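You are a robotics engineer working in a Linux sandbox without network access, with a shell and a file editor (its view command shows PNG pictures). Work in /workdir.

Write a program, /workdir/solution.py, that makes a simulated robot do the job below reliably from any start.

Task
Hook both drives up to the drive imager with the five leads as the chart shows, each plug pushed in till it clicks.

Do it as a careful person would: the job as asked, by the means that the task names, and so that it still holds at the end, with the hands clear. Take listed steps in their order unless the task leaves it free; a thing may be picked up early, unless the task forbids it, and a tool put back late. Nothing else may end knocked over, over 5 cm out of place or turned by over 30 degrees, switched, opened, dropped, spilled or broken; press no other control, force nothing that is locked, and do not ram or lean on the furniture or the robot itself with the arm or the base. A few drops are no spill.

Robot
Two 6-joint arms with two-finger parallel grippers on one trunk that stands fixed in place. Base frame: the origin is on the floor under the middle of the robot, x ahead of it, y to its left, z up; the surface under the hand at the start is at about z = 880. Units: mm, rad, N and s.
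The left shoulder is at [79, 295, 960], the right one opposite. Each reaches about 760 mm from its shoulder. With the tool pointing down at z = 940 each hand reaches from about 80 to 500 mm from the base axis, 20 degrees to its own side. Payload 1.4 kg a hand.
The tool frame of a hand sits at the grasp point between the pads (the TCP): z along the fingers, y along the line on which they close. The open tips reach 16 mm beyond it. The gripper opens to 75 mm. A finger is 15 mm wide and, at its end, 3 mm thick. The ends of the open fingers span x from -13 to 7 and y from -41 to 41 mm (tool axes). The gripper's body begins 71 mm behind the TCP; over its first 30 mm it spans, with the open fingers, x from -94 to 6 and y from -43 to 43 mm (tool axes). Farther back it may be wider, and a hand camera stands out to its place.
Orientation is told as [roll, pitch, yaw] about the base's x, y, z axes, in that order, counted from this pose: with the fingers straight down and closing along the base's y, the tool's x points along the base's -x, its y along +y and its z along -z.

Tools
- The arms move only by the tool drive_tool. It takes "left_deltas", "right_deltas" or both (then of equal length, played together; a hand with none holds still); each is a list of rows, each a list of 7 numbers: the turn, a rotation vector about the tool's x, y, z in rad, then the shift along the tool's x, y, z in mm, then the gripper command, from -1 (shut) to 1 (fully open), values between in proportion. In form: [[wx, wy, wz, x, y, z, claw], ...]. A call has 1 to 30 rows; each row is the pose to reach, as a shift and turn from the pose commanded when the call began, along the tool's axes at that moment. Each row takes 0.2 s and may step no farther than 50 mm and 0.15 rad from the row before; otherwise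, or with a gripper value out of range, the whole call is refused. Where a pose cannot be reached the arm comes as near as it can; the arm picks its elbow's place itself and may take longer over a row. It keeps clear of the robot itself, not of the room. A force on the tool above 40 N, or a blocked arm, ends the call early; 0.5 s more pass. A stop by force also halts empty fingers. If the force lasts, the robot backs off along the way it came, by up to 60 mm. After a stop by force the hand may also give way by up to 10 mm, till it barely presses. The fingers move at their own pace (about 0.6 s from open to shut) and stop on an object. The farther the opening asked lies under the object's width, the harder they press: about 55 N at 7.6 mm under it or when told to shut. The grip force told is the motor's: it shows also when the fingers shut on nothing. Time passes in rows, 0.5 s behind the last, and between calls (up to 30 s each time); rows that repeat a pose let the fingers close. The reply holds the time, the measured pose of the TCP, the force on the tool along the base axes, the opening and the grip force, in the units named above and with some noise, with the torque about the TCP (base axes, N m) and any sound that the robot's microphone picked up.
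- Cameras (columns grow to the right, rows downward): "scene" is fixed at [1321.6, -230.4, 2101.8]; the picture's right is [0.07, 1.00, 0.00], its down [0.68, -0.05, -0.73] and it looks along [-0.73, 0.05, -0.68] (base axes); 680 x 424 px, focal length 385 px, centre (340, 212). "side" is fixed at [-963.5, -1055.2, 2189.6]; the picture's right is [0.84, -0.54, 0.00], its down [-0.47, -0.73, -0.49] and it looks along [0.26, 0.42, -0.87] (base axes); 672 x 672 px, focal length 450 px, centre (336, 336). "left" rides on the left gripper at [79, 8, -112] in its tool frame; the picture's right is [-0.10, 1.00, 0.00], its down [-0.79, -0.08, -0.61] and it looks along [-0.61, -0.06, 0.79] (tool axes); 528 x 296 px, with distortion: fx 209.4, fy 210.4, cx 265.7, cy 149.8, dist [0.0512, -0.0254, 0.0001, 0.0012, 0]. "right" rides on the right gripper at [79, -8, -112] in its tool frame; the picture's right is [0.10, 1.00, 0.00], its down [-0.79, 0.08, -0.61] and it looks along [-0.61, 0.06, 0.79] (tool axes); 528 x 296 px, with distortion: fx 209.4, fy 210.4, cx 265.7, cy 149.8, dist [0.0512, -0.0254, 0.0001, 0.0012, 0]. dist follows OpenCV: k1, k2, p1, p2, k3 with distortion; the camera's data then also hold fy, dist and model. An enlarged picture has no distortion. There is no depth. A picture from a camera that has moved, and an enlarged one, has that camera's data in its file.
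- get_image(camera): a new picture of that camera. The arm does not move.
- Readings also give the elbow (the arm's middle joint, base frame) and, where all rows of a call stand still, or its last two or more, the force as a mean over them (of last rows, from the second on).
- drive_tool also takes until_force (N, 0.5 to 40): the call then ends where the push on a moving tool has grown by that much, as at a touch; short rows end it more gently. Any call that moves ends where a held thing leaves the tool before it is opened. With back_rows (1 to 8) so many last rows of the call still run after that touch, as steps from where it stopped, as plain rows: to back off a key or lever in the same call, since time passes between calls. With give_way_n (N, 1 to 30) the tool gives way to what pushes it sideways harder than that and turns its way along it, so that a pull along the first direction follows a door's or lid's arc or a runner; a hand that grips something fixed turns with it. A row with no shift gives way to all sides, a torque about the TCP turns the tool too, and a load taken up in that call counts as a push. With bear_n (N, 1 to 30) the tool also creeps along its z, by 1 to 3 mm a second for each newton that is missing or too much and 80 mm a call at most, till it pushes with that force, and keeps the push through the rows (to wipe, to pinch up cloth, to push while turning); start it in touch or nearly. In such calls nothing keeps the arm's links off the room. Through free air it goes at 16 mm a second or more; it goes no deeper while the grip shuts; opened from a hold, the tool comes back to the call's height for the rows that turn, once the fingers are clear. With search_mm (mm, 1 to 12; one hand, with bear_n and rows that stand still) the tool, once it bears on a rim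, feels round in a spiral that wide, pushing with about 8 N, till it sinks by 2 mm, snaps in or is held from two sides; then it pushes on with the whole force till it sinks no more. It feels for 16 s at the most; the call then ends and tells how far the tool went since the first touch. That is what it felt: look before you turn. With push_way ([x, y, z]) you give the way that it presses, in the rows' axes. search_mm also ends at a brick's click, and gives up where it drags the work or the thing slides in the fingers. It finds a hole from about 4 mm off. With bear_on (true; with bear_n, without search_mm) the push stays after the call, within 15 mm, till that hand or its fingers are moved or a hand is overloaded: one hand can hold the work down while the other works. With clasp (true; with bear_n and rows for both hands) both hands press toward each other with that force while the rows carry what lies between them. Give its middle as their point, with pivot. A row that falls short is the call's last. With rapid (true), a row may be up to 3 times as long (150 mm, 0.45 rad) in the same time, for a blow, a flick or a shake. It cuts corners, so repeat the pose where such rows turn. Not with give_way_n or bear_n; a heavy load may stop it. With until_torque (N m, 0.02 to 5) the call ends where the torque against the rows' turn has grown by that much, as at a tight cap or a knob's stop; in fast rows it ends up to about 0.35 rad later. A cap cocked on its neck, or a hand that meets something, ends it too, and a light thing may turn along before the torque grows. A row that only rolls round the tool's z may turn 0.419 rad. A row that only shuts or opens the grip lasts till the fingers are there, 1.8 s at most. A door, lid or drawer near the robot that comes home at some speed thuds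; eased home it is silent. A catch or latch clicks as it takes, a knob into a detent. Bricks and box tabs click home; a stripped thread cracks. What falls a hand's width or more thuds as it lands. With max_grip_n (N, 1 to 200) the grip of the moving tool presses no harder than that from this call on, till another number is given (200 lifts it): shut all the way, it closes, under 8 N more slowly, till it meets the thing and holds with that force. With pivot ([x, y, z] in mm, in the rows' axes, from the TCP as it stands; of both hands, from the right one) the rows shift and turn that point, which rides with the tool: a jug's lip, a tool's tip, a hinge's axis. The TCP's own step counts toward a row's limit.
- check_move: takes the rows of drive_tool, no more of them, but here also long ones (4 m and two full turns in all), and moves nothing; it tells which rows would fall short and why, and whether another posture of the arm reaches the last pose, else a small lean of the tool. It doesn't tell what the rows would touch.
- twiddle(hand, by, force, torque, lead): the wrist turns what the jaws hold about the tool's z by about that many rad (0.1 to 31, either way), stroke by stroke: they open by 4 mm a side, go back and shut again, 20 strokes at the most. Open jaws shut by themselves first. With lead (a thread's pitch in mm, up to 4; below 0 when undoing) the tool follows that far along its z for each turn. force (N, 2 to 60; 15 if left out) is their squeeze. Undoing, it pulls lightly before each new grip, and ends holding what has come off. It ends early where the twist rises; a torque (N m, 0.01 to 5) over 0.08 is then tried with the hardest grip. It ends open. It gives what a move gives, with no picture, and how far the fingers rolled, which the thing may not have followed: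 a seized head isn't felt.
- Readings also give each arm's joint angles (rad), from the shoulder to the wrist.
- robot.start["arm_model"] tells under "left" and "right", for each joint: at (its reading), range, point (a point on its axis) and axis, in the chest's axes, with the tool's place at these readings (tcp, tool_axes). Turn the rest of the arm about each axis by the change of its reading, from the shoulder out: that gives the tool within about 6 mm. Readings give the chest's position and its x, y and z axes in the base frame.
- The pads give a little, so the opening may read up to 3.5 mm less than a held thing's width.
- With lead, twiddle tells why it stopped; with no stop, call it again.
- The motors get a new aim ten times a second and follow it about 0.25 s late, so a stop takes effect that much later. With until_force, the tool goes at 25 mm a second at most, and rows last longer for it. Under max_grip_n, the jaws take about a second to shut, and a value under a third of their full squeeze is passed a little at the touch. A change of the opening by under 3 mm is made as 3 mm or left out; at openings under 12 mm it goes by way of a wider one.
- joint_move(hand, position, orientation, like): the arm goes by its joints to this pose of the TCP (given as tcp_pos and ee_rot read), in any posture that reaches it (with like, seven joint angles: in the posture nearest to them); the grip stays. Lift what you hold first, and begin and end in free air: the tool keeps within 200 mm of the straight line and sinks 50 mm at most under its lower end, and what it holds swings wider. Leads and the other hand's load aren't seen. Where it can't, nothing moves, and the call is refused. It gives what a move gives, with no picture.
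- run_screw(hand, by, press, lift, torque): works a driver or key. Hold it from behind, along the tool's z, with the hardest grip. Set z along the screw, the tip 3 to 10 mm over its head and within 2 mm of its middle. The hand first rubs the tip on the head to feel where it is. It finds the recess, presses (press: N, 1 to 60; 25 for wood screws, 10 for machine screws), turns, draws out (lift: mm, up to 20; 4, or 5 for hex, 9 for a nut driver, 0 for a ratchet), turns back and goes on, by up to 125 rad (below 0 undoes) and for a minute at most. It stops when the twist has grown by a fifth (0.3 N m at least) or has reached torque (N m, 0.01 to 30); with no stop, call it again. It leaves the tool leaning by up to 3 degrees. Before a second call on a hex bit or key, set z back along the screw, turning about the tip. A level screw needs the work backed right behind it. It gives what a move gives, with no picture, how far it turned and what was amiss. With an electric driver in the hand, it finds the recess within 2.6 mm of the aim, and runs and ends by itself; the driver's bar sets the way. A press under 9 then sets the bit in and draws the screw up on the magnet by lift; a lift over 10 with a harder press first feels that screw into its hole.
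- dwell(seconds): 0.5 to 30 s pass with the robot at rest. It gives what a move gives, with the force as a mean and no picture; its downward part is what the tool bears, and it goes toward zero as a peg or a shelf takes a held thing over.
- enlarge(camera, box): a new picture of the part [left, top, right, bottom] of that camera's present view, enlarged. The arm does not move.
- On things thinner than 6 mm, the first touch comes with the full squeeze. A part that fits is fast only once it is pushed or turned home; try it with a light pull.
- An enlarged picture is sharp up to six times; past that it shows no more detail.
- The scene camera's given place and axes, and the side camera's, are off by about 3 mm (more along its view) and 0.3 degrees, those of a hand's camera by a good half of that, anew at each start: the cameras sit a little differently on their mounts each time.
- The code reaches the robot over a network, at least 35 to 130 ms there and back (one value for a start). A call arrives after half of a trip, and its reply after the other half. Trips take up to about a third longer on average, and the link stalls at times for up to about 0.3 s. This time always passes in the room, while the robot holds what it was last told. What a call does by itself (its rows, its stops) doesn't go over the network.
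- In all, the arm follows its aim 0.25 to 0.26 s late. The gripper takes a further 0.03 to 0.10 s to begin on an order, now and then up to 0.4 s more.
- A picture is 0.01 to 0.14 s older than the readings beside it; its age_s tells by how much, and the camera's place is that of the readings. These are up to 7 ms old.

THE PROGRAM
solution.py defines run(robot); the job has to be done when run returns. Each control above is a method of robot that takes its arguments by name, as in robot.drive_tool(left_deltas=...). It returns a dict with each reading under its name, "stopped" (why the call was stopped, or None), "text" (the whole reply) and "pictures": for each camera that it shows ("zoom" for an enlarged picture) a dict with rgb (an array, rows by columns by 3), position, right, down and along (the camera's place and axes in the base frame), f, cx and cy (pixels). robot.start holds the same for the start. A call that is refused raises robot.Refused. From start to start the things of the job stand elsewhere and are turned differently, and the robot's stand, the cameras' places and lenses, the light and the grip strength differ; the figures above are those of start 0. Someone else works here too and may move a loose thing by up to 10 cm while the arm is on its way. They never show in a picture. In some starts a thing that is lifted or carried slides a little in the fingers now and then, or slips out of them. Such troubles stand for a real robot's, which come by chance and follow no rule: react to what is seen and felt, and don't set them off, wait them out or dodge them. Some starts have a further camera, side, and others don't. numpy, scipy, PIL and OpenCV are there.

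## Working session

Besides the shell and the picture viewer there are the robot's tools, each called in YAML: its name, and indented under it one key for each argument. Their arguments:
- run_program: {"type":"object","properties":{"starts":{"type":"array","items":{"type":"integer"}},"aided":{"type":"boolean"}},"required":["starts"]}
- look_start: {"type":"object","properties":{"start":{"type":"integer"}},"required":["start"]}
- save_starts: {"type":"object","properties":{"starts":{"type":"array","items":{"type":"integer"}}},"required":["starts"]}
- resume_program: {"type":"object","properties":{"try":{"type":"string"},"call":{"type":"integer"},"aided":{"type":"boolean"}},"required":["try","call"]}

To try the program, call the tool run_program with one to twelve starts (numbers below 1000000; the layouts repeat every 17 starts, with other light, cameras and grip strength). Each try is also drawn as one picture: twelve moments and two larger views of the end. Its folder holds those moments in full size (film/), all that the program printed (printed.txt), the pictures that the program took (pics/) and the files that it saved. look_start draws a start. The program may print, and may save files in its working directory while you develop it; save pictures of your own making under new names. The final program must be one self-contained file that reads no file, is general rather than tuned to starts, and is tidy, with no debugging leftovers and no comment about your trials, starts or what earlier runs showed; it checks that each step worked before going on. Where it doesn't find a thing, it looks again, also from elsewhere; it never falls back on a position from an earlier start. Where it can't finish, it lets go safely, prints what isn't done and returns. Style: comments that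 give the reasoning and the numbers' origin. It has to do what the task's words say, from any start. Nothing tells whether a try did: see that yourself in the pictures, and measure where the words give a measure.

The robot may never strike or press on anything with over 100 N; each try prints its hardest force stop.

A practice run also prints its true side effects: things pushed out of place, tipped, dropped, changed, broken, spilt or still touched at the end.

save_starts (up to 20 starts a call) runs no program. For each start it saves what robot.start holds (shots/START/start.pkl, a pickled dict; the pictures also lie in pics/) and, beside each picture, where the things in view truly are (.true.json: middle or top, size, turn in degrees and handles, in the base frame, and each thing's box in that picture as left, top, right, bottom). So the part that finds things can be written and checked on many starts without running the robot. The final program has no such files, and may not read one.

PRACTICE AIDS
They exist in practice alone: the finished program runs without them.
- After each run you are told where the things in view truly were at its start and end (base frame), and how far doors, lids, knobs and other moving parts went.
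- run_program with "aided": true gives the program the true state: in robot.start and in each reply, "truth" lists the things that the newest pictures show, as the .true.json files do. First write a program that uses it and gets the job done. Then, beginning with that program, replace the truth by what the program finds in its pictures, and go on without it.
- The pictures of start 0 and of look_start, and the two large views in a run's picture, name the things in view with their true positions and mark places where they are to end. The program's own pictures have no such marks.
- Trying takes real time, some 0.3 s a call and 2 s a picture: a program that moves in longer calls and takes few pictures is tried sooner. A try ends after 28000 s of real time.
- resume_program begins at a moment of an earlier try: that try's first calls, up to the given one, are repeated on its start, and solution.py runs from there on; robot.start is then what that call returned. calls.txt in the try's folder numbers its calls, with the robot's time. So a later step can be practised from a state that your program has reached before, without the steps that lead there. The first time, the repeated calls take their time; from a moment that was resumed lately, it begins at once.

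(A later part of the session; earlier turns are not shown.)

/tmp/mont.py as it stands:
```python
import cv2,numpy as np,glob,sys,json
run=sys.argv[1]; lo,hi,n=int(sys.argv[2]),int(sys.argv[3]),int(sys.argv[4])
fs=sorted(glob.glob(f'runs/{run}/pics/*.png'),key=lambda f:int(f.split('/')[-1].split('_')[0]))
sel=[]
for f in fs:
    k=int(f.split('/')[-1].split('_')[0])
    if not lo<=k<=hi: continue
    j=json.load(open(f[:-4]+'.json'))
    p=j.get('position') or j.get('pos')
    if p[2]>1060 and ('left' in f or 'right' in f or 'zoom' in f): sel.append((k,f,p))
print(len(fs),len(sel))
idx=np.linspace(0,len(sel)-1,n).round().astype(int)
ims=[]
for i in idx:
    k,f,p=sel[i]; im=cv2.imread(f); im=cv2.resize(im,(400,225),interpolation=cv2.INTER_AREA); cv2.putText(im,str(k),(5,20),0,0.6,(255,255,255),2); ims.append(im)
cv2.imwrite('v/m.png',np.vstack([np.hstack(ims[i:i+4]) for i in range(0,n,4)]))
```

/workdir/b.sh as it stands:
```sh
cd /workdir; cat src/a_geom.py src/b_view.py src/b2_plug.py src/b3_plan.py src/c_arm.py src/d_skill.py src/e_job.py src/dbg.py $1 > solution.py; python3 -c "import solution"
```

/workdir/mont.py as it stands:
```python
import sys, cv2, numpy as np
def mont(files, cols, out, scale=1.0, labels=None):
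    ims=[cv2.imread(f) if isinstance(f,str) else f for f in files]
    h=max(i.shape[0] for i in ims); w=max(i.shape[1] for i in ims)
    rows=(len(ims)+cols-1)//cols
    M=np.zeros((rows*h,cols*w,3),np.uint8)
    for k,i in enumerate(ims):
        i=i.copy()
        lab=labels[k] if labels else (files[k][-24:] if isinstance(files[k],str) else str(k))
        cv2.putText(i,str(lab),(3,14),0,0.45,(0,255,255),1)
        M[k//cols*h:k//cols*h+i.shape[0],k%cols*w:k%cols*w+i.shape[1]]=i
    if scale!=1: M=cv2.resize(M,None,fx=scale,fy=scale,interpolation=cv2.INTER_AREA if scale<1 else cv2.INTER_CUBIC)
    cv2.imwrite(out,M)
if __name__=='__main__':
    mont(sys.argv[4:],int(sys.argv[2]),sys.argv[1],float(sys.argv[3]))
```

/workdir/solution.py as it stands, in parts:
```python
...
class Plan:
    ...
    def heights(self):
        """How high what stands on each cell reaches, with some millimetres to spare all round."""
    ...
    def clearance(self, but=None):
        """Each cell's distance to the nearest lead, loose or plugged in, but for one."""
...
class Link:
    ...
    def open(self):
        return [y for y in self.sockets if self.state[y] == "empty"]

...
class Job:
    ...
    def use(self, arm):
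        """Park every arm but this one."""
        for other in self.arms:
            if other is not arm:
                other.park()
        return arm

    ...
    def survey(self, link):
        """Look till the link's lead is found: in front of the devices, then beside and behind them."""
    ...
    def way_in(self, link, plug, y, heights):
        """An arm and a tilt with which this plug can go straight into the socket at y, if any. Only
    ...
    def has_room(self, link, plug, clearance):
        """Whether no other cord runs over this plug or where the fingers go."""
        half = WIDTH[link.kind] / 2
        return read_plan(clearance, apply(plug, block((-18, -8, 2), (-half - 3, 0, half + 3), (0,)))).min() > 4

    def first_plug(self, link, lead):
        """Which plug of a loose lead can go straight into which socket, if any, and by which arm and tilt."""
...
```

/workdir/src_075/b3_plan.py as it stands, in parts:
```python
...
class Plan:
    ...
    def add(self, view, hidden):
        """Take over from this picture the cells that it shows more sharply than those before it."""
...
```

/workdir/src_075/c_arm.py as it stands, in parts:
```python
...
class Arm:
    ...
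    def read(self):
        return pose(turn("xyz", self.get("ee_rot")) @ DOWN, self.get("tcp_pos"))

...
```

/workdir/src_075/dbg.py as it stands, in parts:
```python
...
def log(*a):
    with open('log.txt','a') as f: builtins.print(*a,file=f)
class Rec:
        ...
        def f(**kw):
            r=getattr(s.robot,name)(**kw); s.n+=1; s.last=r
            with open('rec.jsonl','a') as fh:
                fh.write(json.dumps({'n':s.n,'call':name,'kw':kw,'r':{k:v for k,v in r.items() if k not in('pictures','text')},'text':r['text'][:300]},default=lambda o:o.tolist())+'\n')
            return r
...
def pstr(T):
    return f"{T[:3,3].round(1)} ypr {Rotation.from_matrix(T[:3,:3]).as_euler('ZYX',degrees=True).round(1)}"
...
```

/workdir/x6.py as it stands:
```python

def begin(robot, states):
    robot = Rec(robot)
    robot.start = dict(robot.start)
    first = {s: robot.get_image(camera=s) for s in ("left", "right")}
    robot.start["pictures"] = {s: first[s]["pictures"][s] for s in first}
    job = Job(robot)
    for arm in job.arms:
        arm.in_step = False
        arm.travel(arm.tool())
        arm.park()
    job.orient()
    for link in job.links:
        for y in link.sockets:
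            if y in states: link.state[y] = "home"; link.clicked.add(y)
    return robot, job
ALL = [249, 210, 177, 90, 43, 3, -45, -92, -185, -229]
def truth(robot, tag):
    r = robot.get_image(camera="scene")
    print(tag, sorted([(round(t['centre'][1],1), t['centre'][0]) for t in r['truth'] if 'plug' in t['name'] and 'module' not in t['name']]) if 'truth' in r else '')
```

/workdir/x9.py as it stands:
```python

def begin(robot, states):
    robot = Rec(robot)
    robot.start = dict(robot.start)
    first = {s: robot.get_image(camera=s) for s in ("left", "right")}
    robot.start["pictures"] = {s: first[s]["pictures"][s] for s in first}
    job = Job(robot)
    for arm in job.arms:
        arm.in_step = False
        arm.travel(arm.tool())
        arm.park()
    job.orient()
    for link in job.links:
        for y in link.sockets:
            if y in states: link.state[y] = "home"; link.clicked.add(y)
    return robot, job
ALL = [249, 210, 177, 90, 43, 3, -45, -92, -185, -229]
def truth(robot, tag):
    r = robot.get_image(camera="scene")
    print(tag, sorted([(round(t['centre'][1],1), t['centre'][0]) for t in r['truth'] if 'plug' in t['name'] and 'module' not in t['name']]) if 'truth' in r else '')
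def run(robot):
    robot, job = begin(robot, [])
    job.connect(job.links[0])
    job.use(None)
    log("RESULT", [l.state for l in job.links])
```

View /workdir/v/m.png

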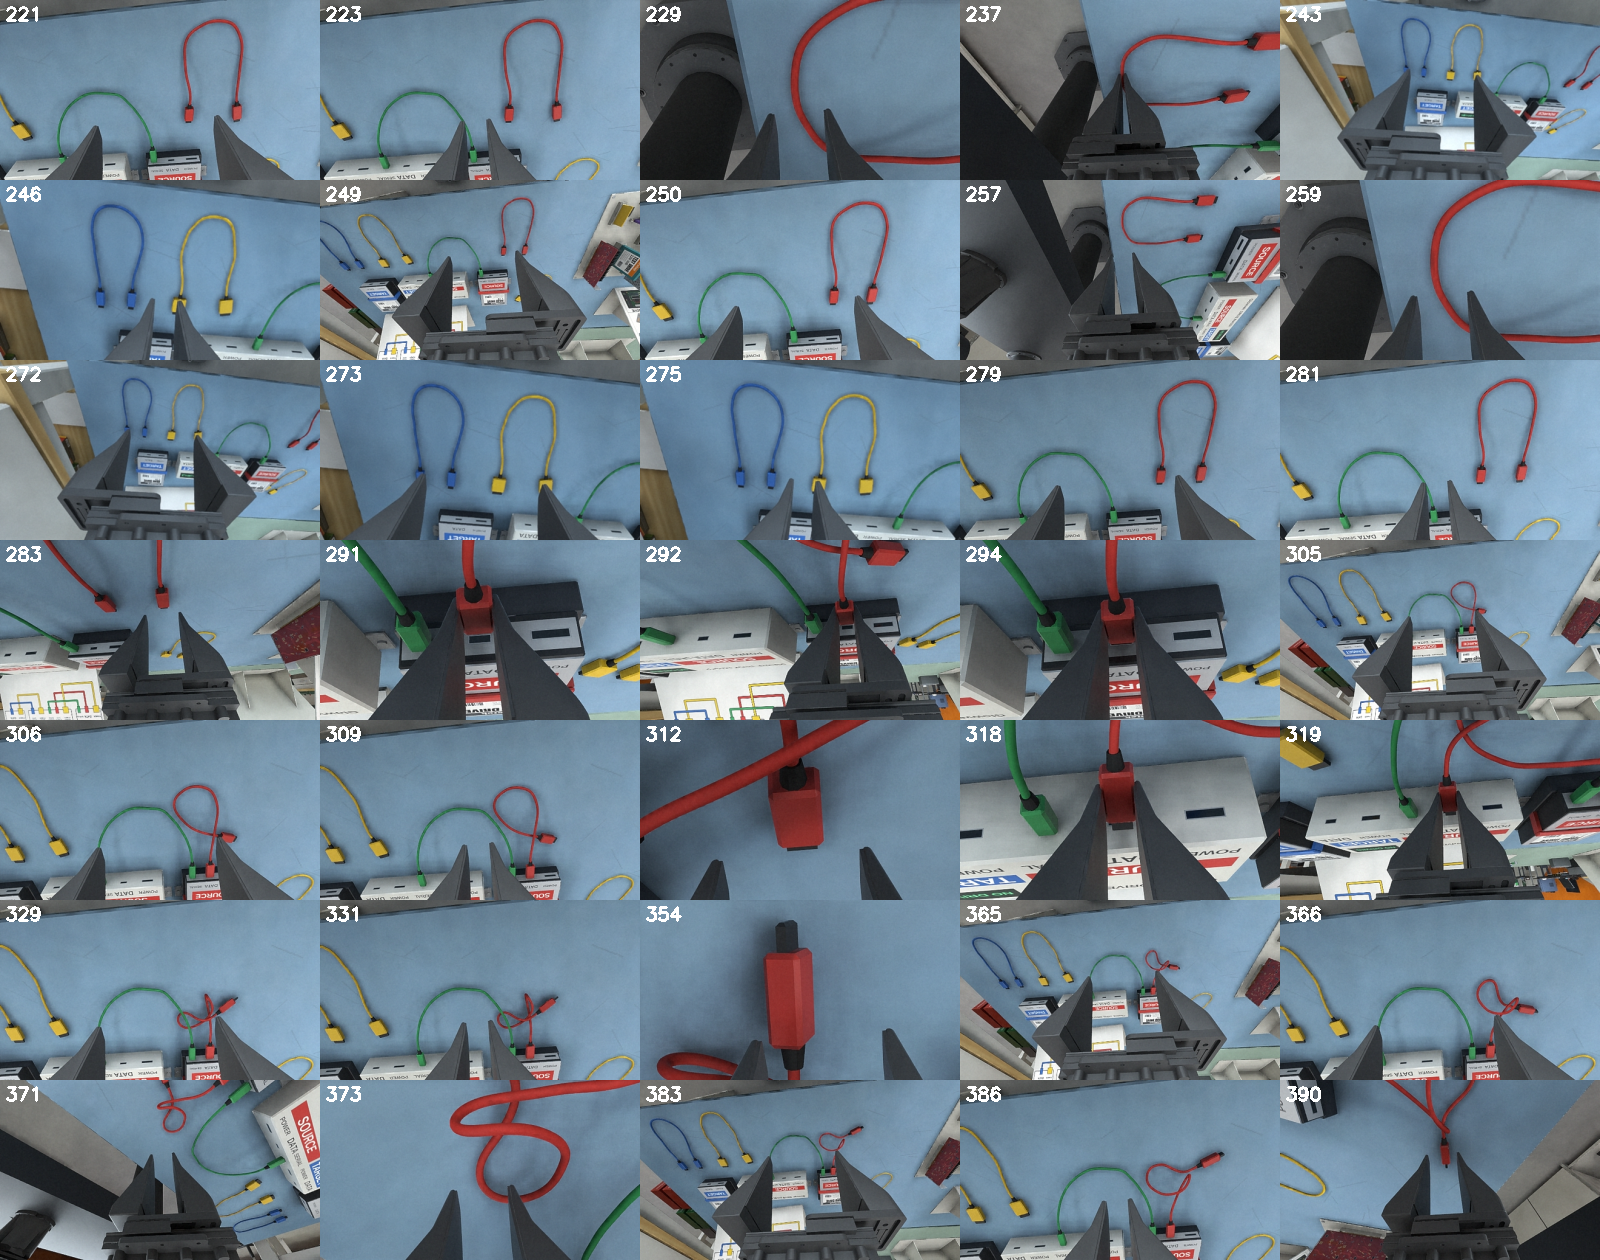

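```bash
cd /workdir && cp solution.py final_075.py && python3 - <<'E'
import glob
run='runs/076_start98765'
z=sorted(int(f.split('/')[-1].split('_')[0]) for f in glob.glob(run+'/pics/*_zoom.png'))
L=[l.split() for l in open(run+'/calls.txt') if l.strip() and l[0].isdigit()]
e=[l for l in L if l[-1]=='enlarge']
print(len(z),len(e))
print([(k,l[0],l[1]) for k,l in zip(z,e) if 150<k<285])
E
cat x6.py > x9.py && cat >> x9.py <<'E'
def run(robot):
    robot, job = begin(robot, [177, 3])
    link = job.links[1]
    lead = job.survey(link)
    for p in lead.plugs: log(pstr(p))
    log("first", job.first_plug(link, lead), "hangs", lead.hangs)
    cl = job.plan.clearance(lead)
    for p, y in zip(sorted(lead.plugs, key=lambda p: -p[1, 3]), link.open):
        log(y, job.has_room(link, p, cl), job.way_in(link, p, y, job.plan.heights()))
    job.use(None)
E
sh b.sh x9.py
```

```text
535 535
[(156, '133', '245.5'), (157, '134', '245.6'), (160, '136', '247.2'), (162, '138', '253.1'), (163, '139', '253.2'), (170, '145', '263.2'), (171, '146', '263.4'), (173, '148', '266.2'), (174, '149', '266.3'), (184, '158', '281.3'), (185, '159', '281.5'), (187, '161', '283.0'), (190, '164', '287.6'), (191, '165', '287.8'), (193, '167', '289.4'), (198, '171', '301.1'), (200, '173', '303.1'), (208, '180', '320.0'), (213, '185', '329.1'), (214, '186', '329.2'), (216, '188', '330.8'), (220, '191', '335.4'), (221, '192', '335.6'), (223, '194', '337.2'), (227, '198', '347.3'), (229, '200', '349.4'), (237, '207', '367.0'), (243, '212', '376.1'), (244, '213', '376.2'), (246, '215', '377.9'), (249, '218', '382.5'), (250, '219', '382.6'), (252, '221', '384.2'), (257, '225', '394.0'), (259, '227', '395.9'), (266, '234', '412.9'), (272, '239', '421.9'), (273, '240', '422.1'), (275, '242', '423.7'), (278, '245',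 '428.3'), (279, '246', '428.4'), (281, '248', '430.0'), (283, '250', '436.0'), (284, '251', '436.1')]
```

resume_program:
  try: "076_start98765"
  call: 194

```text
start 98765: the program ran to its end; ended at 374 s after 26 calls; force stops 0; side effects: none; picture: runs/077_start98765/film.png
truly, at the start (base frame, mm): red data lead middle [321.0, -119.0, 743.0]; red data plug middle [393.0, -54.0, 745.0], turned -65.0 degrees; red data plug middle [417.0, -105.0, 745.0], turned -65.0 degrees; yellow power lead middle [580.0, 410.0, 743.0]; yellow power plug middle [674.0, 390.0, 745.0], turned -119.0 degrees; yellow power plug middle [647.0, 341.0, 745.0], turned -119.0 degrees; green serial lead middle [339.0, 31.0, 743.0]; green serial plug middle [434.0, 43.0, 745.0], turned -99.0 degrees; green serial plug middle [425.0, -12.0, 745.0], turned -99.0 degrees; yellow power lead middle [361.0, -298.0, 743.0]; yellow power plug middle [439.0, -241.0, 745.0], turned -70.0 degrees; yellow power plug middle [458.0, -293.0, 745.0], turned -70.0 degrees; blue data lead middle [308.0, 128.0, 743.0]; blue data plug middle [395.0, 170.0, 745.0], turned -81.0 degrees; blue data plug middle [404.0, 114.0, 745.0], turned -81.0 degrees; slim graphics card middle [465.0, 570.0, 783.0], turned -90.0 degrees
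truly, at the end (base frame, mm): red data lead middle [310.0, 301.0, 747.0]; red data plug middle [403.0, 348.0, 747.0], turned -82.0 degrees; red data plug middle [398.0, 262.0, 749.0], turned -92.0 degrees; yellow power lead middle [580.0, 410.0, 743.0]; yellow power plug middle [674.0, 390.0, 745.0], turned -119.0 degrees; yellow power plug middle [647.0, 341.0, 745.0], turned -119.0 degrees; green serial lead middle [383.0, 104.0, 760.0]; green serial plug middle [466.0, 192.0, 776.0], turned -90.0 degrees; green serial plug middle [466.0, 18.0, 776.0], turned -90.0 degrees; yellow power lead middle [317.0, -108.0, 743.0]; yellow power plug middle [406.0, -55.0, 745.0], turned -78.0 degrees; yellow power plug middle [412.0, -144.0, 745.0], turned -91.0 degrees; blue data lead middle [318.0, -257.0, 744.0]; blue data plug middle [409.0, -233.0, 745.0], turned -94.0 degrees; blue data plug middle [411.0, -289.0, 746.0], turned -92.0 degrees; plug-in power module middle [320.0, 573.0, 763.0], turned -90.0 degrees
```

```bash
cd /workdir && cp final_075.py solution.py; cat runs/077_start98765/log.txt | cut -c1-220 | grep -v "cal fit"
```

```text
RESYNC [-0.1  0.   0. ] False
RESYNC [0. 0. 0.] False
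labels left 466.0 28.0 -0.07499999999999962 0.4279626805070085
labels right 486.0 24.0 -0.0499999999999996 0.4311907784726827
25 seen blue (-65,-304,-2) (-68,-247,-4) [300, 300] | red (-80,248,-1) (-75,335,8) [300, 300] | yellow (-65,-158,0) (-71,-69,12) [300, 300]
[-80.9 248.1   9.7] ypr [-1.7 12.9  1.6]
[-75.  335.3   5.4] ypr [ 8.1  3.6 -2.1]
first None hangs False
210.0 True (<<run_path>.Arm object at 0x7ffa6c5bf230>, 0.5)
43 True (<<run_path>.Arm object at 0x7ffa6c5bf230>, 0.5)
```

```bash
cd /workdir && cat > /tmp/ps4.py <<'E'
import glob,re,collections,numpy as np
rows=[]
for run in sorted(glob.glob('runs/0[5-7]*_start*')):
    n=int(run.split('/')[1][:3])
    if n not in (52,56,62,65,71,72,73): continue
    try: L=open(run+'/log.txt').read().split('\n')
    except: continue
    cur=None; done=set()
    pairs={177:3,3:177,210:43,43:210,249:90,90:249,-45:-185,-185:-45,-92:-229,-229:-92}
    for l in L:
        m=re.search(r'^PLUG (\w+) \[(.*?)\] ypr \[(.*?)\] to (-?[\d.]+) (\w+) tilt ([\d.]+)',l)
        if m:
            y=int(float(m[4]))
            cur=dict(run=run[5:],col=m[1],y=y,ypr=np.array(m[3].split(),float),first=pairs[y] not in done,out='not taken',n=0); rows.append(cur)
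        if cur and '    tip' in l: cur['n']+=1
        if 'PUSH OK' in l and cur: cur['out']='ok'; done.add(cur['y']); cur=None
        if 'PUSH FAILED' in l and cur:
            cur['out']='stuck' if 'True' in l else 'failed'
            if 'True' in l: done.add(cur['y'])
            cur=None
for first in (True,False):
    for lo,hi in ((-90,-5),(-5,5),(5,10),(10,15),(15,20),(20,30),(30,90)):
        R=[r for r in rows if r['first']==first and lo<=r['ypr'][1]<hi]
        print(first,lo,hi,dict(collections.Counter(r['out'] for r in R)))
for r in rows:
    if r['ypr'][1]>10: print(r['run'],r['col'],r['y'],r['ypr'],r['first'],r['out'],r['n'])
E
python3 /tmp/ps4.py
```

```text
True -90 -5 {}
True -5 5 {'stuck': 2, 'ok': 398, 'failed': 5, 'not taken': 20}
True 5 10 {'ok': 10}
True 10 15 {'ok': 4, 'failed': 1}
True 15 20 {'ok': 2, 'failed': 4, 'stuck': 3}
True 20 30 {'ok': 1}
True 30 90 {}
False -90 -5 {}
False -5 5 {'stuck': 3, 'ok': 394, 'not taken': 23, 'failed': 1}
False 5 10 {'ok': 19, 'not taken': 1}
False 10 15 {'not taken': 3, 'ok': 5}
False 15 20 {'not taken': 1, 'ok': 2}
False 20 30 {'ok': 1}
False 30 90 {}
052_start204 red 43 [-21.2  13.6   2.3] True ok 6
052_start205 blue -92 [40.2 15.1  1.5] False not taken 0
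052_start205 blue -92 [41.2 14.7  0.6] False not taken 0
052_start205 blue -92 [39.4 14.3  4.1] False not taken 0
052_start205 blue -92 [41.7 11.5  3.3] False not taken 0
052_start207 green 3 [ 3.2 16.  -0.6] True ok 2
052_start211 red 210 [61.8 13.5  0.2] False ok 2
052_start212 blue -92 [-27.5  11.9   0.1] True ok 2
052_start213 yellow 249 [53.7 16.6  0.5] False ok 2
056_start216 yellow -45 [ 9.4 11.9  0. ] True ok 2
056_start219 yellow 90 [-7.2 12.9  1.1] True ok 2
056_start220 red 43 [-11.2  15.6   2.3] True ok 2
056_start220 yellow -45 [-15.7  23.7  -0.9] True ok 2
065_start277 green 3 [-14.7  17.5  -8.9] True failed 2
065_start277 green 3 [-6.2 17.8  1.2] True stuck 7
065_start294 green 3 [-13.6  16.5  -6.2] True failed 2
065_start294 green 3 [-8.  18.1 -3.1] True failed 2
071_start311 green 3 [-13.9  17.3   1.5] True failed 16
071_start311 green 3 [-7.2 17.3 -2.7] True stuck 3
071_start311 red 210 [65.  12.6  0.7] False ok 2
071_start316 red 210 [62.7 10.9 -0.7] False ok 2
071_start328 green 3 [-13.8  12.7  -5. ] True failed 16
071_start328 green 3 [-5.7 17.8 -3.8] True stuck 10
071_start328 blue -229 [-54.   10.5   0.2] False ok 2
072_start362 yellow -45 [-96.   10.9  -1.3] False ok 2
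073_start324 yellow 90 [-40.8  21.    1.1] False ok 6
073_start430 blue -229 [-52.7  16.4   5.6] False ok 2
```

```bash
cd /workdir && python3 /tmp/mont.py 076_start617 100 1000 20
```

```text
368 162
```

View /workdir/v/m.png

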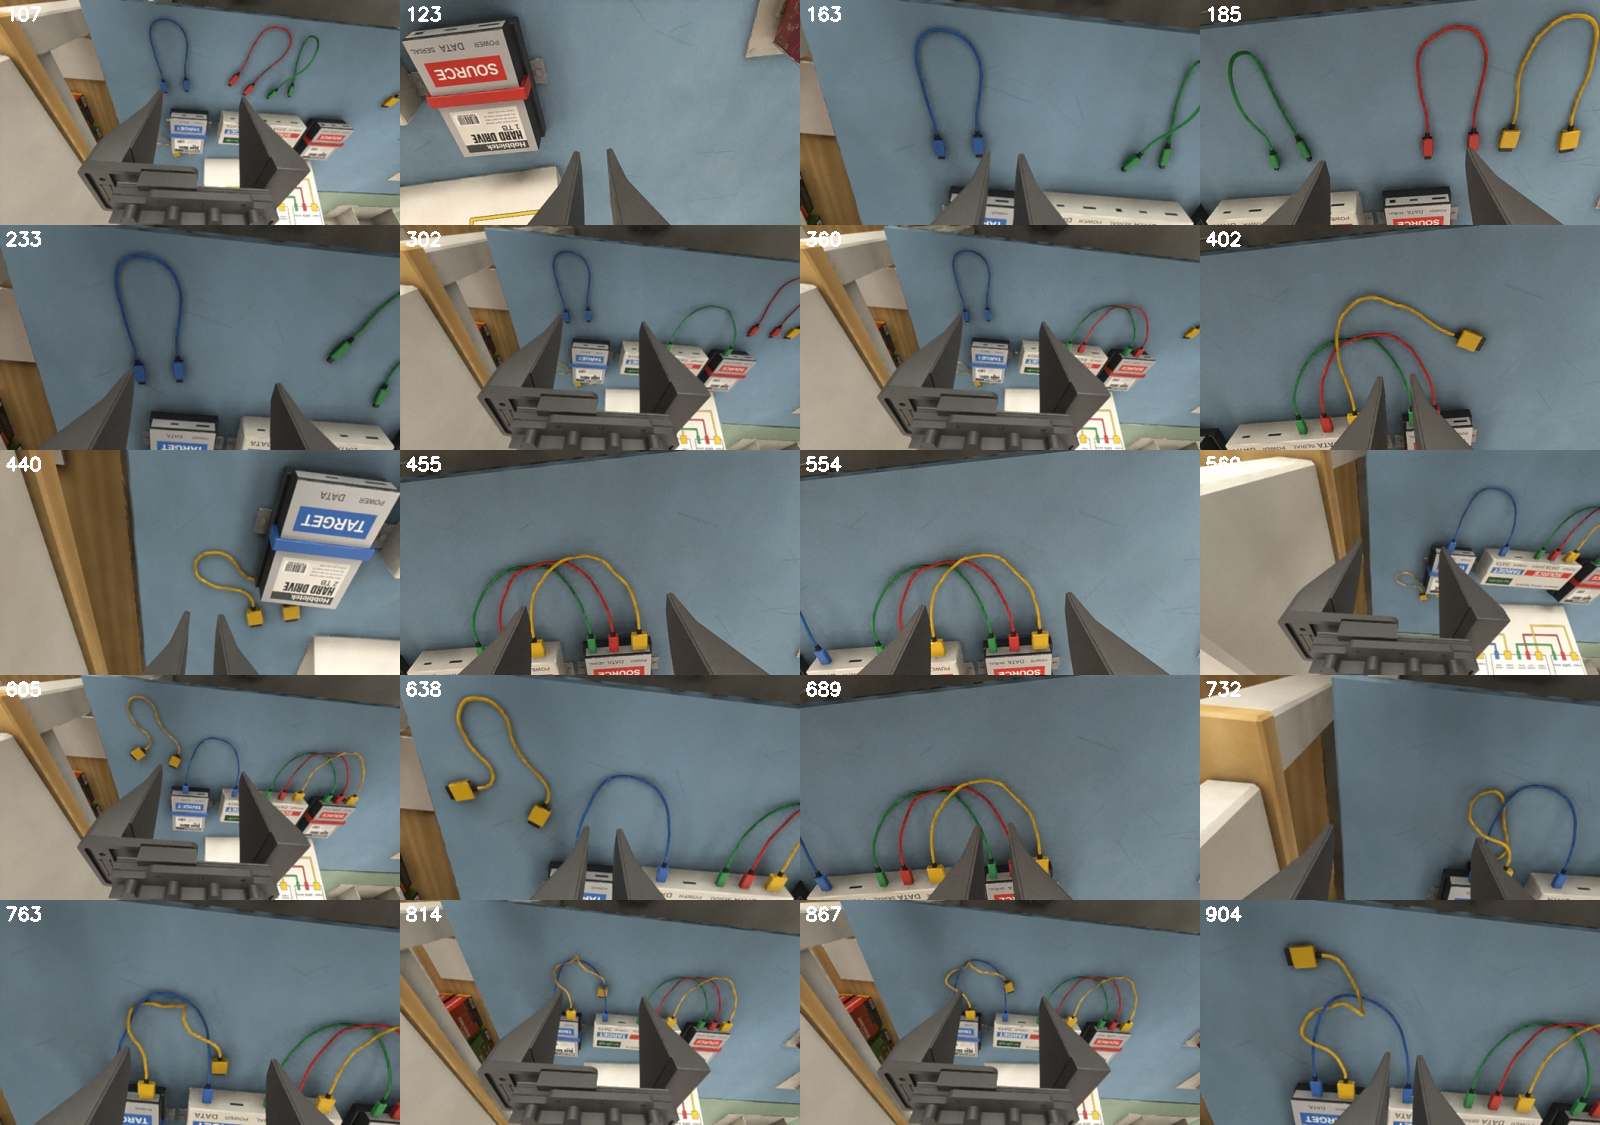

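```bash
cd /workdir && for r in 065_start277 065_start294 071_start311 071_start328 072_start345 072_start362 072_start379 072_start396 073_start413 073_start430; do echo "== $r"; awk '/=====/{n++} n==1' runs/$r/log.txt | grep -E "^CARRY green|^PLUG|PUSH|seen|CARRY FAILED" | sed -E 's/.*seen.*(green[^|]*).*/   \1/' | uniq | cut -c1-120 | awk '/^CARRY/{print "CARRY", $(NF-3), $(NF-4); next} {print}' | tail -n 16; done 2>&1 | cut -c1-110 | head -150
```

```text
== 065_start277
   green (-85,50,10) (-73,4,-14) [300, 300] 
   green (-85,49,10) (-73,4,-14) [300, 300] 
PLUG green [-73.3   4.3  11.1] ypr [-14.7  17.5  -8.9] to 3 left tilt 0.5
  PUSH FAILED False
   green (-73,2,-5) (-77,49,23) [138, 132] 
   green (-78,50,23) (-73,2,-6) [126, 120] 
PLUG green [-73.8   2.7  11. ] ypr [-6.2 17.8  1.2] to 3 left tilt 0.5
  PUSH FAILED True
   green (-73,39,27) (-51,-13,25) [300, 300] 
CARRY 90.0 to
   green (-76,91,18) (-74,130,-2) [300, 300] 
PLUG green [-74.2 130.4   5.7] ypr [-2.7  0.4  3.8] to 177.0 left tilt 0.5
  PUSH OK
   green (-68,94,-14) [300] 
PLUG green [-68.7  94.3   5.6] ypr [-14.4   0.2  -4.1] to 3 left tilt 0.5
  PUSH OK
== 065_start294
   green (-85,52,11) (-73,5,-13) [300, 300] 
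PLUG green [-73.1   5.5  10.6] ypr [-13.6  16.5  -6.2] to 3 left tilt 0.5
  PUSH FAILED False
   green (-72,6,-6) (-78,52,19) [150, 138] 
   green (-80,53,19) (-73,5,-7) [120, 120] 
PLUG green [-74.    5.9  10.8] ypr [-8.  18.1 -3.1] to 3 left tilt 0.5
  PUSH FAILED False
   green (-71,6,0) (-78,52,26) [132, 126] 
   green (-78,53,27) (-71,6,-3) [126, 120] 
CARRY 90.0 to
   green (-116,123,14) (-160,165,46) [300, 300] 
PLUG green [-160.8  165.9    5.8] ypr [46.6 -0.5  1.1] to 177.0 left tilt 0.5
  PUSH OK
   green (-32,94,-51) [300] 
PLUG green [-33.   94.4   5.2] ypr [-51.    2.1   0.8] to 3 left tilt 0.5
  PUSH OK
== 071_start311
   green (-74,4,-14) (-86,52,10) [24, 132] 
   green (-73,5,-13) (-85,53,10) [126, 114] 
PLUG green [-73.5   5.8  10.9] ypr [-13.9  17.3   1.5] to 3 left tilt 0.5
  PUSH FAILED False
   green (-73,9,-5) (-79,54,20) [150, 138] 
   green (-81,55,20) (-75,9,-7) [120, 120] 
PLUG green [-75.1   9.1  11.1] ypr [-7.2 17.3 -2.7] to 3 left tilt 0.5
  PUSH FAILED True
   green (-74,45,29) (-39,-10,24) [300, 300] 
CARRY 90.0 to
   green (-73,78,11) (-78,130,0) [300, 300] 
PLUG green [-78.  130.4   5.7] ypr [-1.   0.1  5.2] to 177.0 left tilt 0.5
  PUSH OK
   green (-68,84,-18) [300] 
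PLUG green [-68.3  84.7   5.6] ypr [-18.8  -0.3  -2.8] to 3 left tilt 0.5
  PUSH OK
== 071_start328
   green (-74,5,-14) (-86,53,11) [126, 114] 
   green (-86,52,10) (-75,6,-13) [300, 300] 
PLUG green [-75.2   6.   11.7] ypr [-13.8  12.7  -5. ] to 3 left tilt 0.5
  PUSH FAILED False
   green (-75,5,-6) (-79,51,22) [138, 132] 
   green (-79,52,23) (-75,5,-5) [126, 120] 
PLUG green [-75.4   5.3  10.8] ypr [-5.7 17.8 -3.8] to 3 left tilt 0.5
  PUSH FAILED True
   green (-58,48,28) (-21,-4,27) [300, 300] 
CARRY 90.0 to
   green (-72,84,10) (-79,142,6) [300, 300] 
PLUG green [-79.5 142.2   5.6] ypr [ 6.2 -0.2  3. ] to 177.0 left tilt 0.5
  PUSH OK
   green (-67,84,-24) [300] 
PLUG green [-68.   84.7   5.8] ypr [-24.4  -0.7  -4.8] to 3 left tilt 0.5
  PUSH OK
== 072_start345
PLUG green [-85.9  52.4   5.4] ypr [10.6  0.8 -0.8] to 177.0 left tilt 0.5
   green (-85,52,10) (-73,5,-14) [300, 300] 
CARRY 90.0 to
  CARRY FAILED
   green (-85,51,12) (-51,6,-10) [300, 300] 
PLUG green [-51.5   6.3   5.7] ypr [-10.1   0.3   1.6] to 3 left tilt 0.5
   green (-85,51,12) (-51,6,-9) [300, 300] 
PLUG green [-51.3   6.4   5.5] ypr [-9.8  0.5  0.8] to 3 left tilt 0.5
   green (-86,50,12) (-51,5,-10) [300, 300] 
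CARRY 90.0 to
   green (-93,4,-32) (-77,59,-23) [300, 300] 
PLUG green [-93.8   5.    5.6] ypr [-32.8  -0.1   0.1] to 3 left tilt 0.5
  PUSH OK
   green (-59,52,21) [300] 
PLUG green [-59.3  52.5   5.6] ypr [21.7 -0.3  3.3] to 177.0 left tilt 0.5
  PUSH OK
== 072_start362
   green (-85,53,10) (-73,5,-14) [300, 300] 
CARRY 90.0 to
  CARRY FAILED
   green (-85,52,11) (-74,4,-13) [300, 300] 
   green (-86,52,10) (-73,5,-14) [300, 300] 
PLUG green [-86.1  52.4   5.4] ypr [11.   0.4 -2.2] to 177.0 left tilt 0.5
   green (-85,52,11) (-73,5,-13) [300, 300] 
PLUG green [-85.4  52.8   5.4] ypr [11.4  0.3 -3.3] to 177.0 left tilt 0.5
   green (-84,53,10) (-72,6,-13) [300, 300] 
CARRY 90.0 to
   green (-60,83,-1) (-115,9,-21) [300, 300] 
PLUG green [-115.8    9.4    5.8] ypr [-21.5   0.3   4.4] to 3 left tilt 0.5
  PUSH OK
   green (-53,80,31) [300] 
PLUG green [-53.4  81.    5.7] ypr [31.1  0.   0.9] to 177.0 left tilt 0.5
  PUSH OK
== 072_start379
   green (-86,53,10) (-75,7,-13) [300, 300] 
   green (-85,52,12) (-73,6,-14) [300, 24] 
CARRY 90.0 to
  CARRY FAILED
   green (-85,52,10) (-73,6,-13) [300, 300] 
CARRY 90.0 to
  CARRY FAILED
   green (-85,52,10) (-73,5,-13) [300, 300] 
   green (-85,52,11) (-72,5,-15) [300, 300] 
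CARRY 90.0 to
   green (-103,36,5) (-51,66,-22) [300, 300] 
PLUG green [-103.5   36.2    5.5] ypr [5.  1.2 1.2] to 3 left tilt 0.5
  PUSH OK
   green (-33,67,-2) [300] 
PLUG green [-33.1  67.7   5.5] ypr [-2.5 -1.6 -2.3] to 177.0 left tilt 0.5
  PUSH OK
== 072_start396
   green (-85,53,10) (-74,4,-12) [300, 300] 
CARRY 90.0 to
  CARRY FAILED
   green (-86,52,10) (-74,6,-14) [300, 300] 
PLUG green [-86.   52.5   5.4] ypr [10.7  0.2 -1.5] to 177.0 left tilt 0.5
   green (-74,3,-14) (-85,52,10) [162, 138] 
   green (-73,5,-14) (-85,53,10) [126, 114] 
PLUG green [-85.8  53.5   5.4] ypr [10.2 -0.3 -2.7] to 177.0 left tilt 0.5
   green (-85,52,10) (-73,6,-14) [300, 300] 
CARRY 90.0 to
   green (-62,70,-6) (-108,30,-6) [300, 300] 
PLUG green [-108.8   30.2    5.7] ypr [-6.7 -0.3  2.1] to 3 left tilt 0.5
  PUSH OK
   green (-47,74,28) [300] 
PLUG green [-47.9  74.6   5.7] ypr [28.3  0.5  2.3] to 177.0 left tilt 0.5
  PUSH OK
== 073_start413
   green (-86,52,10) (-73,5,-14) [300, 300] 
   green (-86,52,10) (-74,6,-14) [300, 300] 
CARRY 90.0 to
  CARRY FAILED
   green (-85,52,10) (-70,8,-13) [300, 300] 
CARRY 90.0 to
  CARRY FAILED
   green (-85,53,11) (-63,5,-12) [300, 300] 
CARRY 90.0 to
   green (-65,62,-22) (-107,24,-10) [300, 300] 
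   green (-65,62,-23) (-108,23,-10) [300, 300] 
PLUG green [-108.1   23.8    5.6] ypr [-10.7  -1.    1.7] to 3 left tilt 0.5
  PUSH OK
```

```bash
cd /workdir && cat src/b3_plan.py
```

```text
# ---------------------------------------------------------------- what lies on the bench

CELL = 1.5                               # the plan's cell: a cord is almost three of them wide
GRID = np.dstack(np.meshgrid(np.arange(-310, 290, CELL), np.arange(-520, 560, CELL), indexing="ij"))
COARSEST = 3.0                           # mm a pixel at which a cord can still be seen
CORD_LENGTH, STRIDE = 300.0, 6.0         # from boot to boot, and the step in which it is traced
FRONT_X = -245.0                         # the bench's front edge lies 5 to 30 mm beyond this
UPSTAND_Y = -470.0                       # the board that stands 40 mm beyond the mat's right edge


def cells_in(x, y):
    """A mask of the plan's cells within these two ranges."""
    return (GRID[..., 0] > x[0]) & (GRID[..., 0] < x[1]) & (GRID[..., 1] > y[0]) & (GRID[..., 1] < y[1])


def read_plan(plan, points):
    cells = (np.asarray(points)[..., :2] - GRID[0, 0]) / CELL
    return ndimage.map_coordinates(plan, np.moveaxis(cells, -1, 0), order=1, mode="nearest")


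def disc(radius):
    return cv2.getStructuringElement(cv2.MORPH_ELLIPSE, (2 * round(radius / CELL) + 1,) * 2)


def distance_to(mask):
    return ndimage.distance_transform_edt(~mask) * CELL if mask.any() else np.full(mask.shape, 999.0)


def sure_part(cord, other):
    """A trace that gets to its lead's other boot 45 mm too soon has cut across a loop. It isn't known
    where, so a point can only be counted from the nearer plug, and each trace keeps its own half."""
    gaps = np.linalg.norm(cord - other[0], axis=1)
    end = gaps.argmin()
    return cord[:end // 2 + 2] if gaps[end] < 15 and end * STRIDE < CORD_LENGTH - 45 else cord


def ways_along(cord):
    """The directions of a trace's strides, counted on beyond a half turn from its far end back. On a lead
    that is in a socket at that end, they tell how far the cord has bent from straight out."""
    return np.unwrap(np.arctan2(*np.diff(cord, axis=0).T[::-1])[::-1])[::-1]


class Loose:
    """A lead that isn't in at both ends: the plugs that are seen on the bench, and its cord as traced
    from each. Where no plug is seen, this much cord is unseen before the trace begins."""

    def __init__(self, colour, plugs, cords, unseen=0.0):
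        self.colour, self.plugs, self.unseen = colour, plugs, unseen
        self.cords = list(map(sure_part, cords, cords[::-1])) if len(cords) == 2 else cords
        bodies = [apply(plug, [(x, y * WIDTH[KIND[colour]] / 2, 0) for x in (-14, 0, 18) for y in (-1, 0, 1)])
                  for plug in plugs]
        self.points = np.vstack([*cords, *(body[:, :2] for body in bodies)])
        self.middle = np.mean([plug[:2, 3] for plug in plugs] or [cords[0][0]], axis=0)
        self.hangs = len(plugs) < 2 and cords[0][:, 0].min() < FRONT_X      # over the front edge, perhaps
        self.crossed = np.triu(np.linalg.norm(cords[0][:, None] - cords[0], axis=2) < STRIDE, 10).any()

    def gap_to(self, points):
        return np.linalg.norm(np.asarray(points)[..., None, :2] - self.points, axis=-1).min(-1)

    def lies_in(self, x, y):
        return np.any(np.all((self.points > (x[0], y[0])) & (self.points < (x[1], y[1])), axis=1))


class Plan:
    """The bench from above, put together from the sharpest pictures of each place."""

    def __init__(self, seated):
        self.seated = seated             # the corners of the plugs that are in their sockets
        self.views, self.source = [], np.zeros(GRID.shape[:2], int)
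        self.grain = np.full(GRID.shape[:2], COARSEST, np.float32)
        self.maps = {name: np.zeros_like(self.grain) for name in (*HUE, "mat")}

    def add(self, view, hidden):
        """Take over from this picture the cells that it shows more sharply than those before it."""
        hidden = cv2.dilate(np.maximum(hidden, view.covered_by(DEVICES + self.seated)), np.ones((5, 5)))
        for name in self.maps:
            view.maps[name] *= 1 - hidden
        points = apply(inv(view.camera), np.insert(GRID, 2, CORD_RADIUS, axis=2))
        uv = view.pixels(points)
        seen = view.inside(uv) & (points[..., 2] > 20) & (sample(hidden, uv) < 0.5)
        grain = np.sqrt(np.maximum(points[..., 2], 0) ** 3 / view.camera[2, 3]) / view.f
        # A plug is cut off at a picture's border, so another picture is preferred there.
        grain = np.minimum(grain + 1.0 * (distance_to(~seen) < 25), np.maximum(grain, COARSEST - 0.1))
        better = seen & (grain < self.grain)
        self.grain[better], self.source[better] = grain[better], len(self.views)
        for name, plan in self.maps.items():
            plan[better] = sample(view.maps[name], uv)[better]
        self.views.append(view)
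        self.seen = self.grain < COARSEST
        # The mat with the leads on it: 25 mm fill even two plugs side by side; its rim is left out.
        bare = np.uint8((self.maps["mat"] > 0.5) | ~self.seen)
        self.mat = self.seen & (cv2.erode(cv2.dilate(bare, disc(25)), disc(29)) > 0)

    def eye(self, point):
        """Where the camera was from whose picture the plan has this point."""
        return self.views[self.source[tuple(np.int32((point - GRID[0, 0]) / CELL))]].camera[:3, 3]

    def heights(self):
        """How high what stands on each cell reaches, with some millimetres to spare all round."""
        tall = self.seen & ~self.mat & cells_in((-200, 999), (UPSTAND_Y + 50, 999))
        heights = np.where(tall | (GRID[..., 1] < UPSTAND_Y), 340.0, 0.0).astype(np.float32)
        for corners in DEVICES + self.seated:
            x, y, z = np.sort(corners, axis=0)[[0, -1]].T
            heights = np.maximum(heights, np.float32(z[1] + 9) * cells_in(x, y))
        return cv2.dilate(heights, disc(4))

    def plugs(self, colour):
        """The plugs of this colour that lie on the mat, the best seen first."""
        # Only a plug's body holds a disc of 4.2 mm radius: the cords are 4 mm thick.
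        room = distance_to(self.maps[colour] * self.mat < 0.5)
        found = []
        for _ in range(8):
            cell = np.unravel_index(room.argmax(), room.shape)
            if room[cell] < 4.2:
                break
            near, view = np.linalg.norm(GRID - GRID[cell], axis=2) < 14, self.views[self.source[cell]]
            middle = view.project(np.append(GRID[near & (room > 0.8 * room[cell])].mean(0), CORD_RADIUS))
            plug, share = plug_at(view, colour, view.on_level(middle, THICKNESS / 2))
            room[near] = 0
            gaps = [np.linalg.norm((plug - other)[:3, 3]) for _, other in found]
            if share > 0.55 and min(gaps, default=np.inf) > 0.75 * WIDTH[KIND[colour]]:     # else it is one seen twice
                found.append((share, plug))
                room[np.linalg.norm(GRID - plug[:2, 3], axis=2) < 16] = 0
        return [plug for _, plug in sorted(found, key=lambda pair: -pair[0])]

    def follow(self, colour, plug):
        """The cord from this plug's boot on, as far as it can be seen: the best of many paths
        that grow by a stride at a time, keep to its colour and bend little."""
        ridge = np.where(self.mat, np.minimum(cv2.GaussianBlur(self.maps[colour], (0, 0), 0.8), 0.8) - 0.15, -0.03)
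        paths = apply(plug, [[(-HALF_BODY - BOOT_LENGTH, 0, 0)]])[..., :2]
        ways, scores, bends = np.array([heading(plug) + np.pi]), np.zeros(1), np.linspace(-0.4, 0.4, 9)
        best = 0.0, paths[0]
        for _ in range(int(CORD_LENGTH / STRIDE)):
            ways = (ways[:, None] + bends).ravel()
            parent = np.repeat(np.arange(len(paths)), len(bends))
            step = STRIDE * np.c_[np.cos(ways), np.sin(ways)]
            ends = paths[parent, -1] + step
            scores = ((scores[:, None] - 1.5 * bends**2).ravel()
                      + (read_plan(ridge, ends) + read_plan(ridge, ends - step / 2)) / 2)
            order = np.argsort(-scores)
            _, first = np.unique(np.round(np.c_[ends / 2, ways / 0.15])[order], axis=0, return_index=True)
            keep = order[np.sort(first)[:300]]
            paths = np.append(paths[parent[keep]], ends[keep, None], axis=1)
            ways, scores = ways[keep], scores[keep]
            if scores[0] > best[0]:
                best = scores[0], paths[0]
        return best[1]

    def loose(self, colour):
        """The leads of this colour that have a plug on the mat."""
        traced = [(plug, self.follow(colour, plug)) for plug in self.plugs(colour)]
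        for k, (plug, cord) in enumerate(traced):
            if len(cord) < 4:        # a boot and a tip look alike where something hides the cord
                plug = plug @ pose(turn("y" if abs(plug[2, 1]) > 0.7 else "z", np.pi))
                traced[k] = max(traced[k], (plug, self.follow(colour, plug)), key=lambda t: len(t[1]))
        traced.sort(key=lambda t: -len(t[1]))
        # Two plugs are of one lead if the cords traced from them meet, the more so at their boots.
        pairs = []
        for i, k in itertools.combinations(range(len(traced)), 2):
            gaps = np.linalg.norm(traced[i][1][:, None] - traced[k][1], axis=2)
            if gaps.min() < 60:
                pairs.append((gaps.min() + 0.2 * (gaps[0].min() + gaps[:, 0].min()), (i, k)))
        leads, free = [], set(range(len(traced)))
        for group in [pair for _, pair in sorted(pairs)] + [(k,) for k in sorted(free)]:
            if free.issuperset(group):
                free.difference_update(group)
                leads.append(Loose(colour, *zip(*(traced[k] for k in group))))
        return leads

    def trailing(self, colour, plug):
        """The lead that has this plug in a socket, from its cord alone; None if too little of it shows.
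        It stands above the bench, so the plan has it displaced and enlarged."""
        view = self.views[0]
        cord = self.follow(colour, pose(plug[:3, :3], view.on_level(view.project(plug[:3, 3]), CORD_RADIUS)))
        seen = STRIDE * (len(cord) - 1) * (1 - SOCKET_Z / view.camera[2, 3])
        return Loose(colour, [], [cord[::-1]], max(0, CORD_LENGTH - seen)) if seen > CORD_LENGTH / 2 else None

    def clearance(self, but=None):
        """Each cell's distance to the nearest lead, loose or plugged in, but for one."""
        taken = np.zeros(GRID.shape[:2], bool)
        for colour in HUE:
            cells = (self.maps[colour] > 0.3) & self.mat
            if but and colour == but.colour:
                cells[cells] = but.gap_to(GRID[cells]) > 16
            taken |= cells
        for corners in self.seated:
            taken |= cells_in(*np.sort(corners, axis=0)[[0, -1]].T[:2])
        return distance_to(taken)

    def lies_on(self, upper, lower):
        """Whether one lead hides more of another, along that one's middle line, than the other way round."""
        def hides(a, b):
            line = np.vstack([cord[:-1] + np.diff(cord, axis=0) * t for cord in b.cords for t in np.arange(4) / 4])
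            line = line[a.gap_to(line) < 8]
            return np.clip(read_plan(self.maps[a.colour] - self.maps[b.colour], line) - 0.2, 0, 1).sum()
        return hides(upper, lower) > 0.3 + hides(lower, upper)
```

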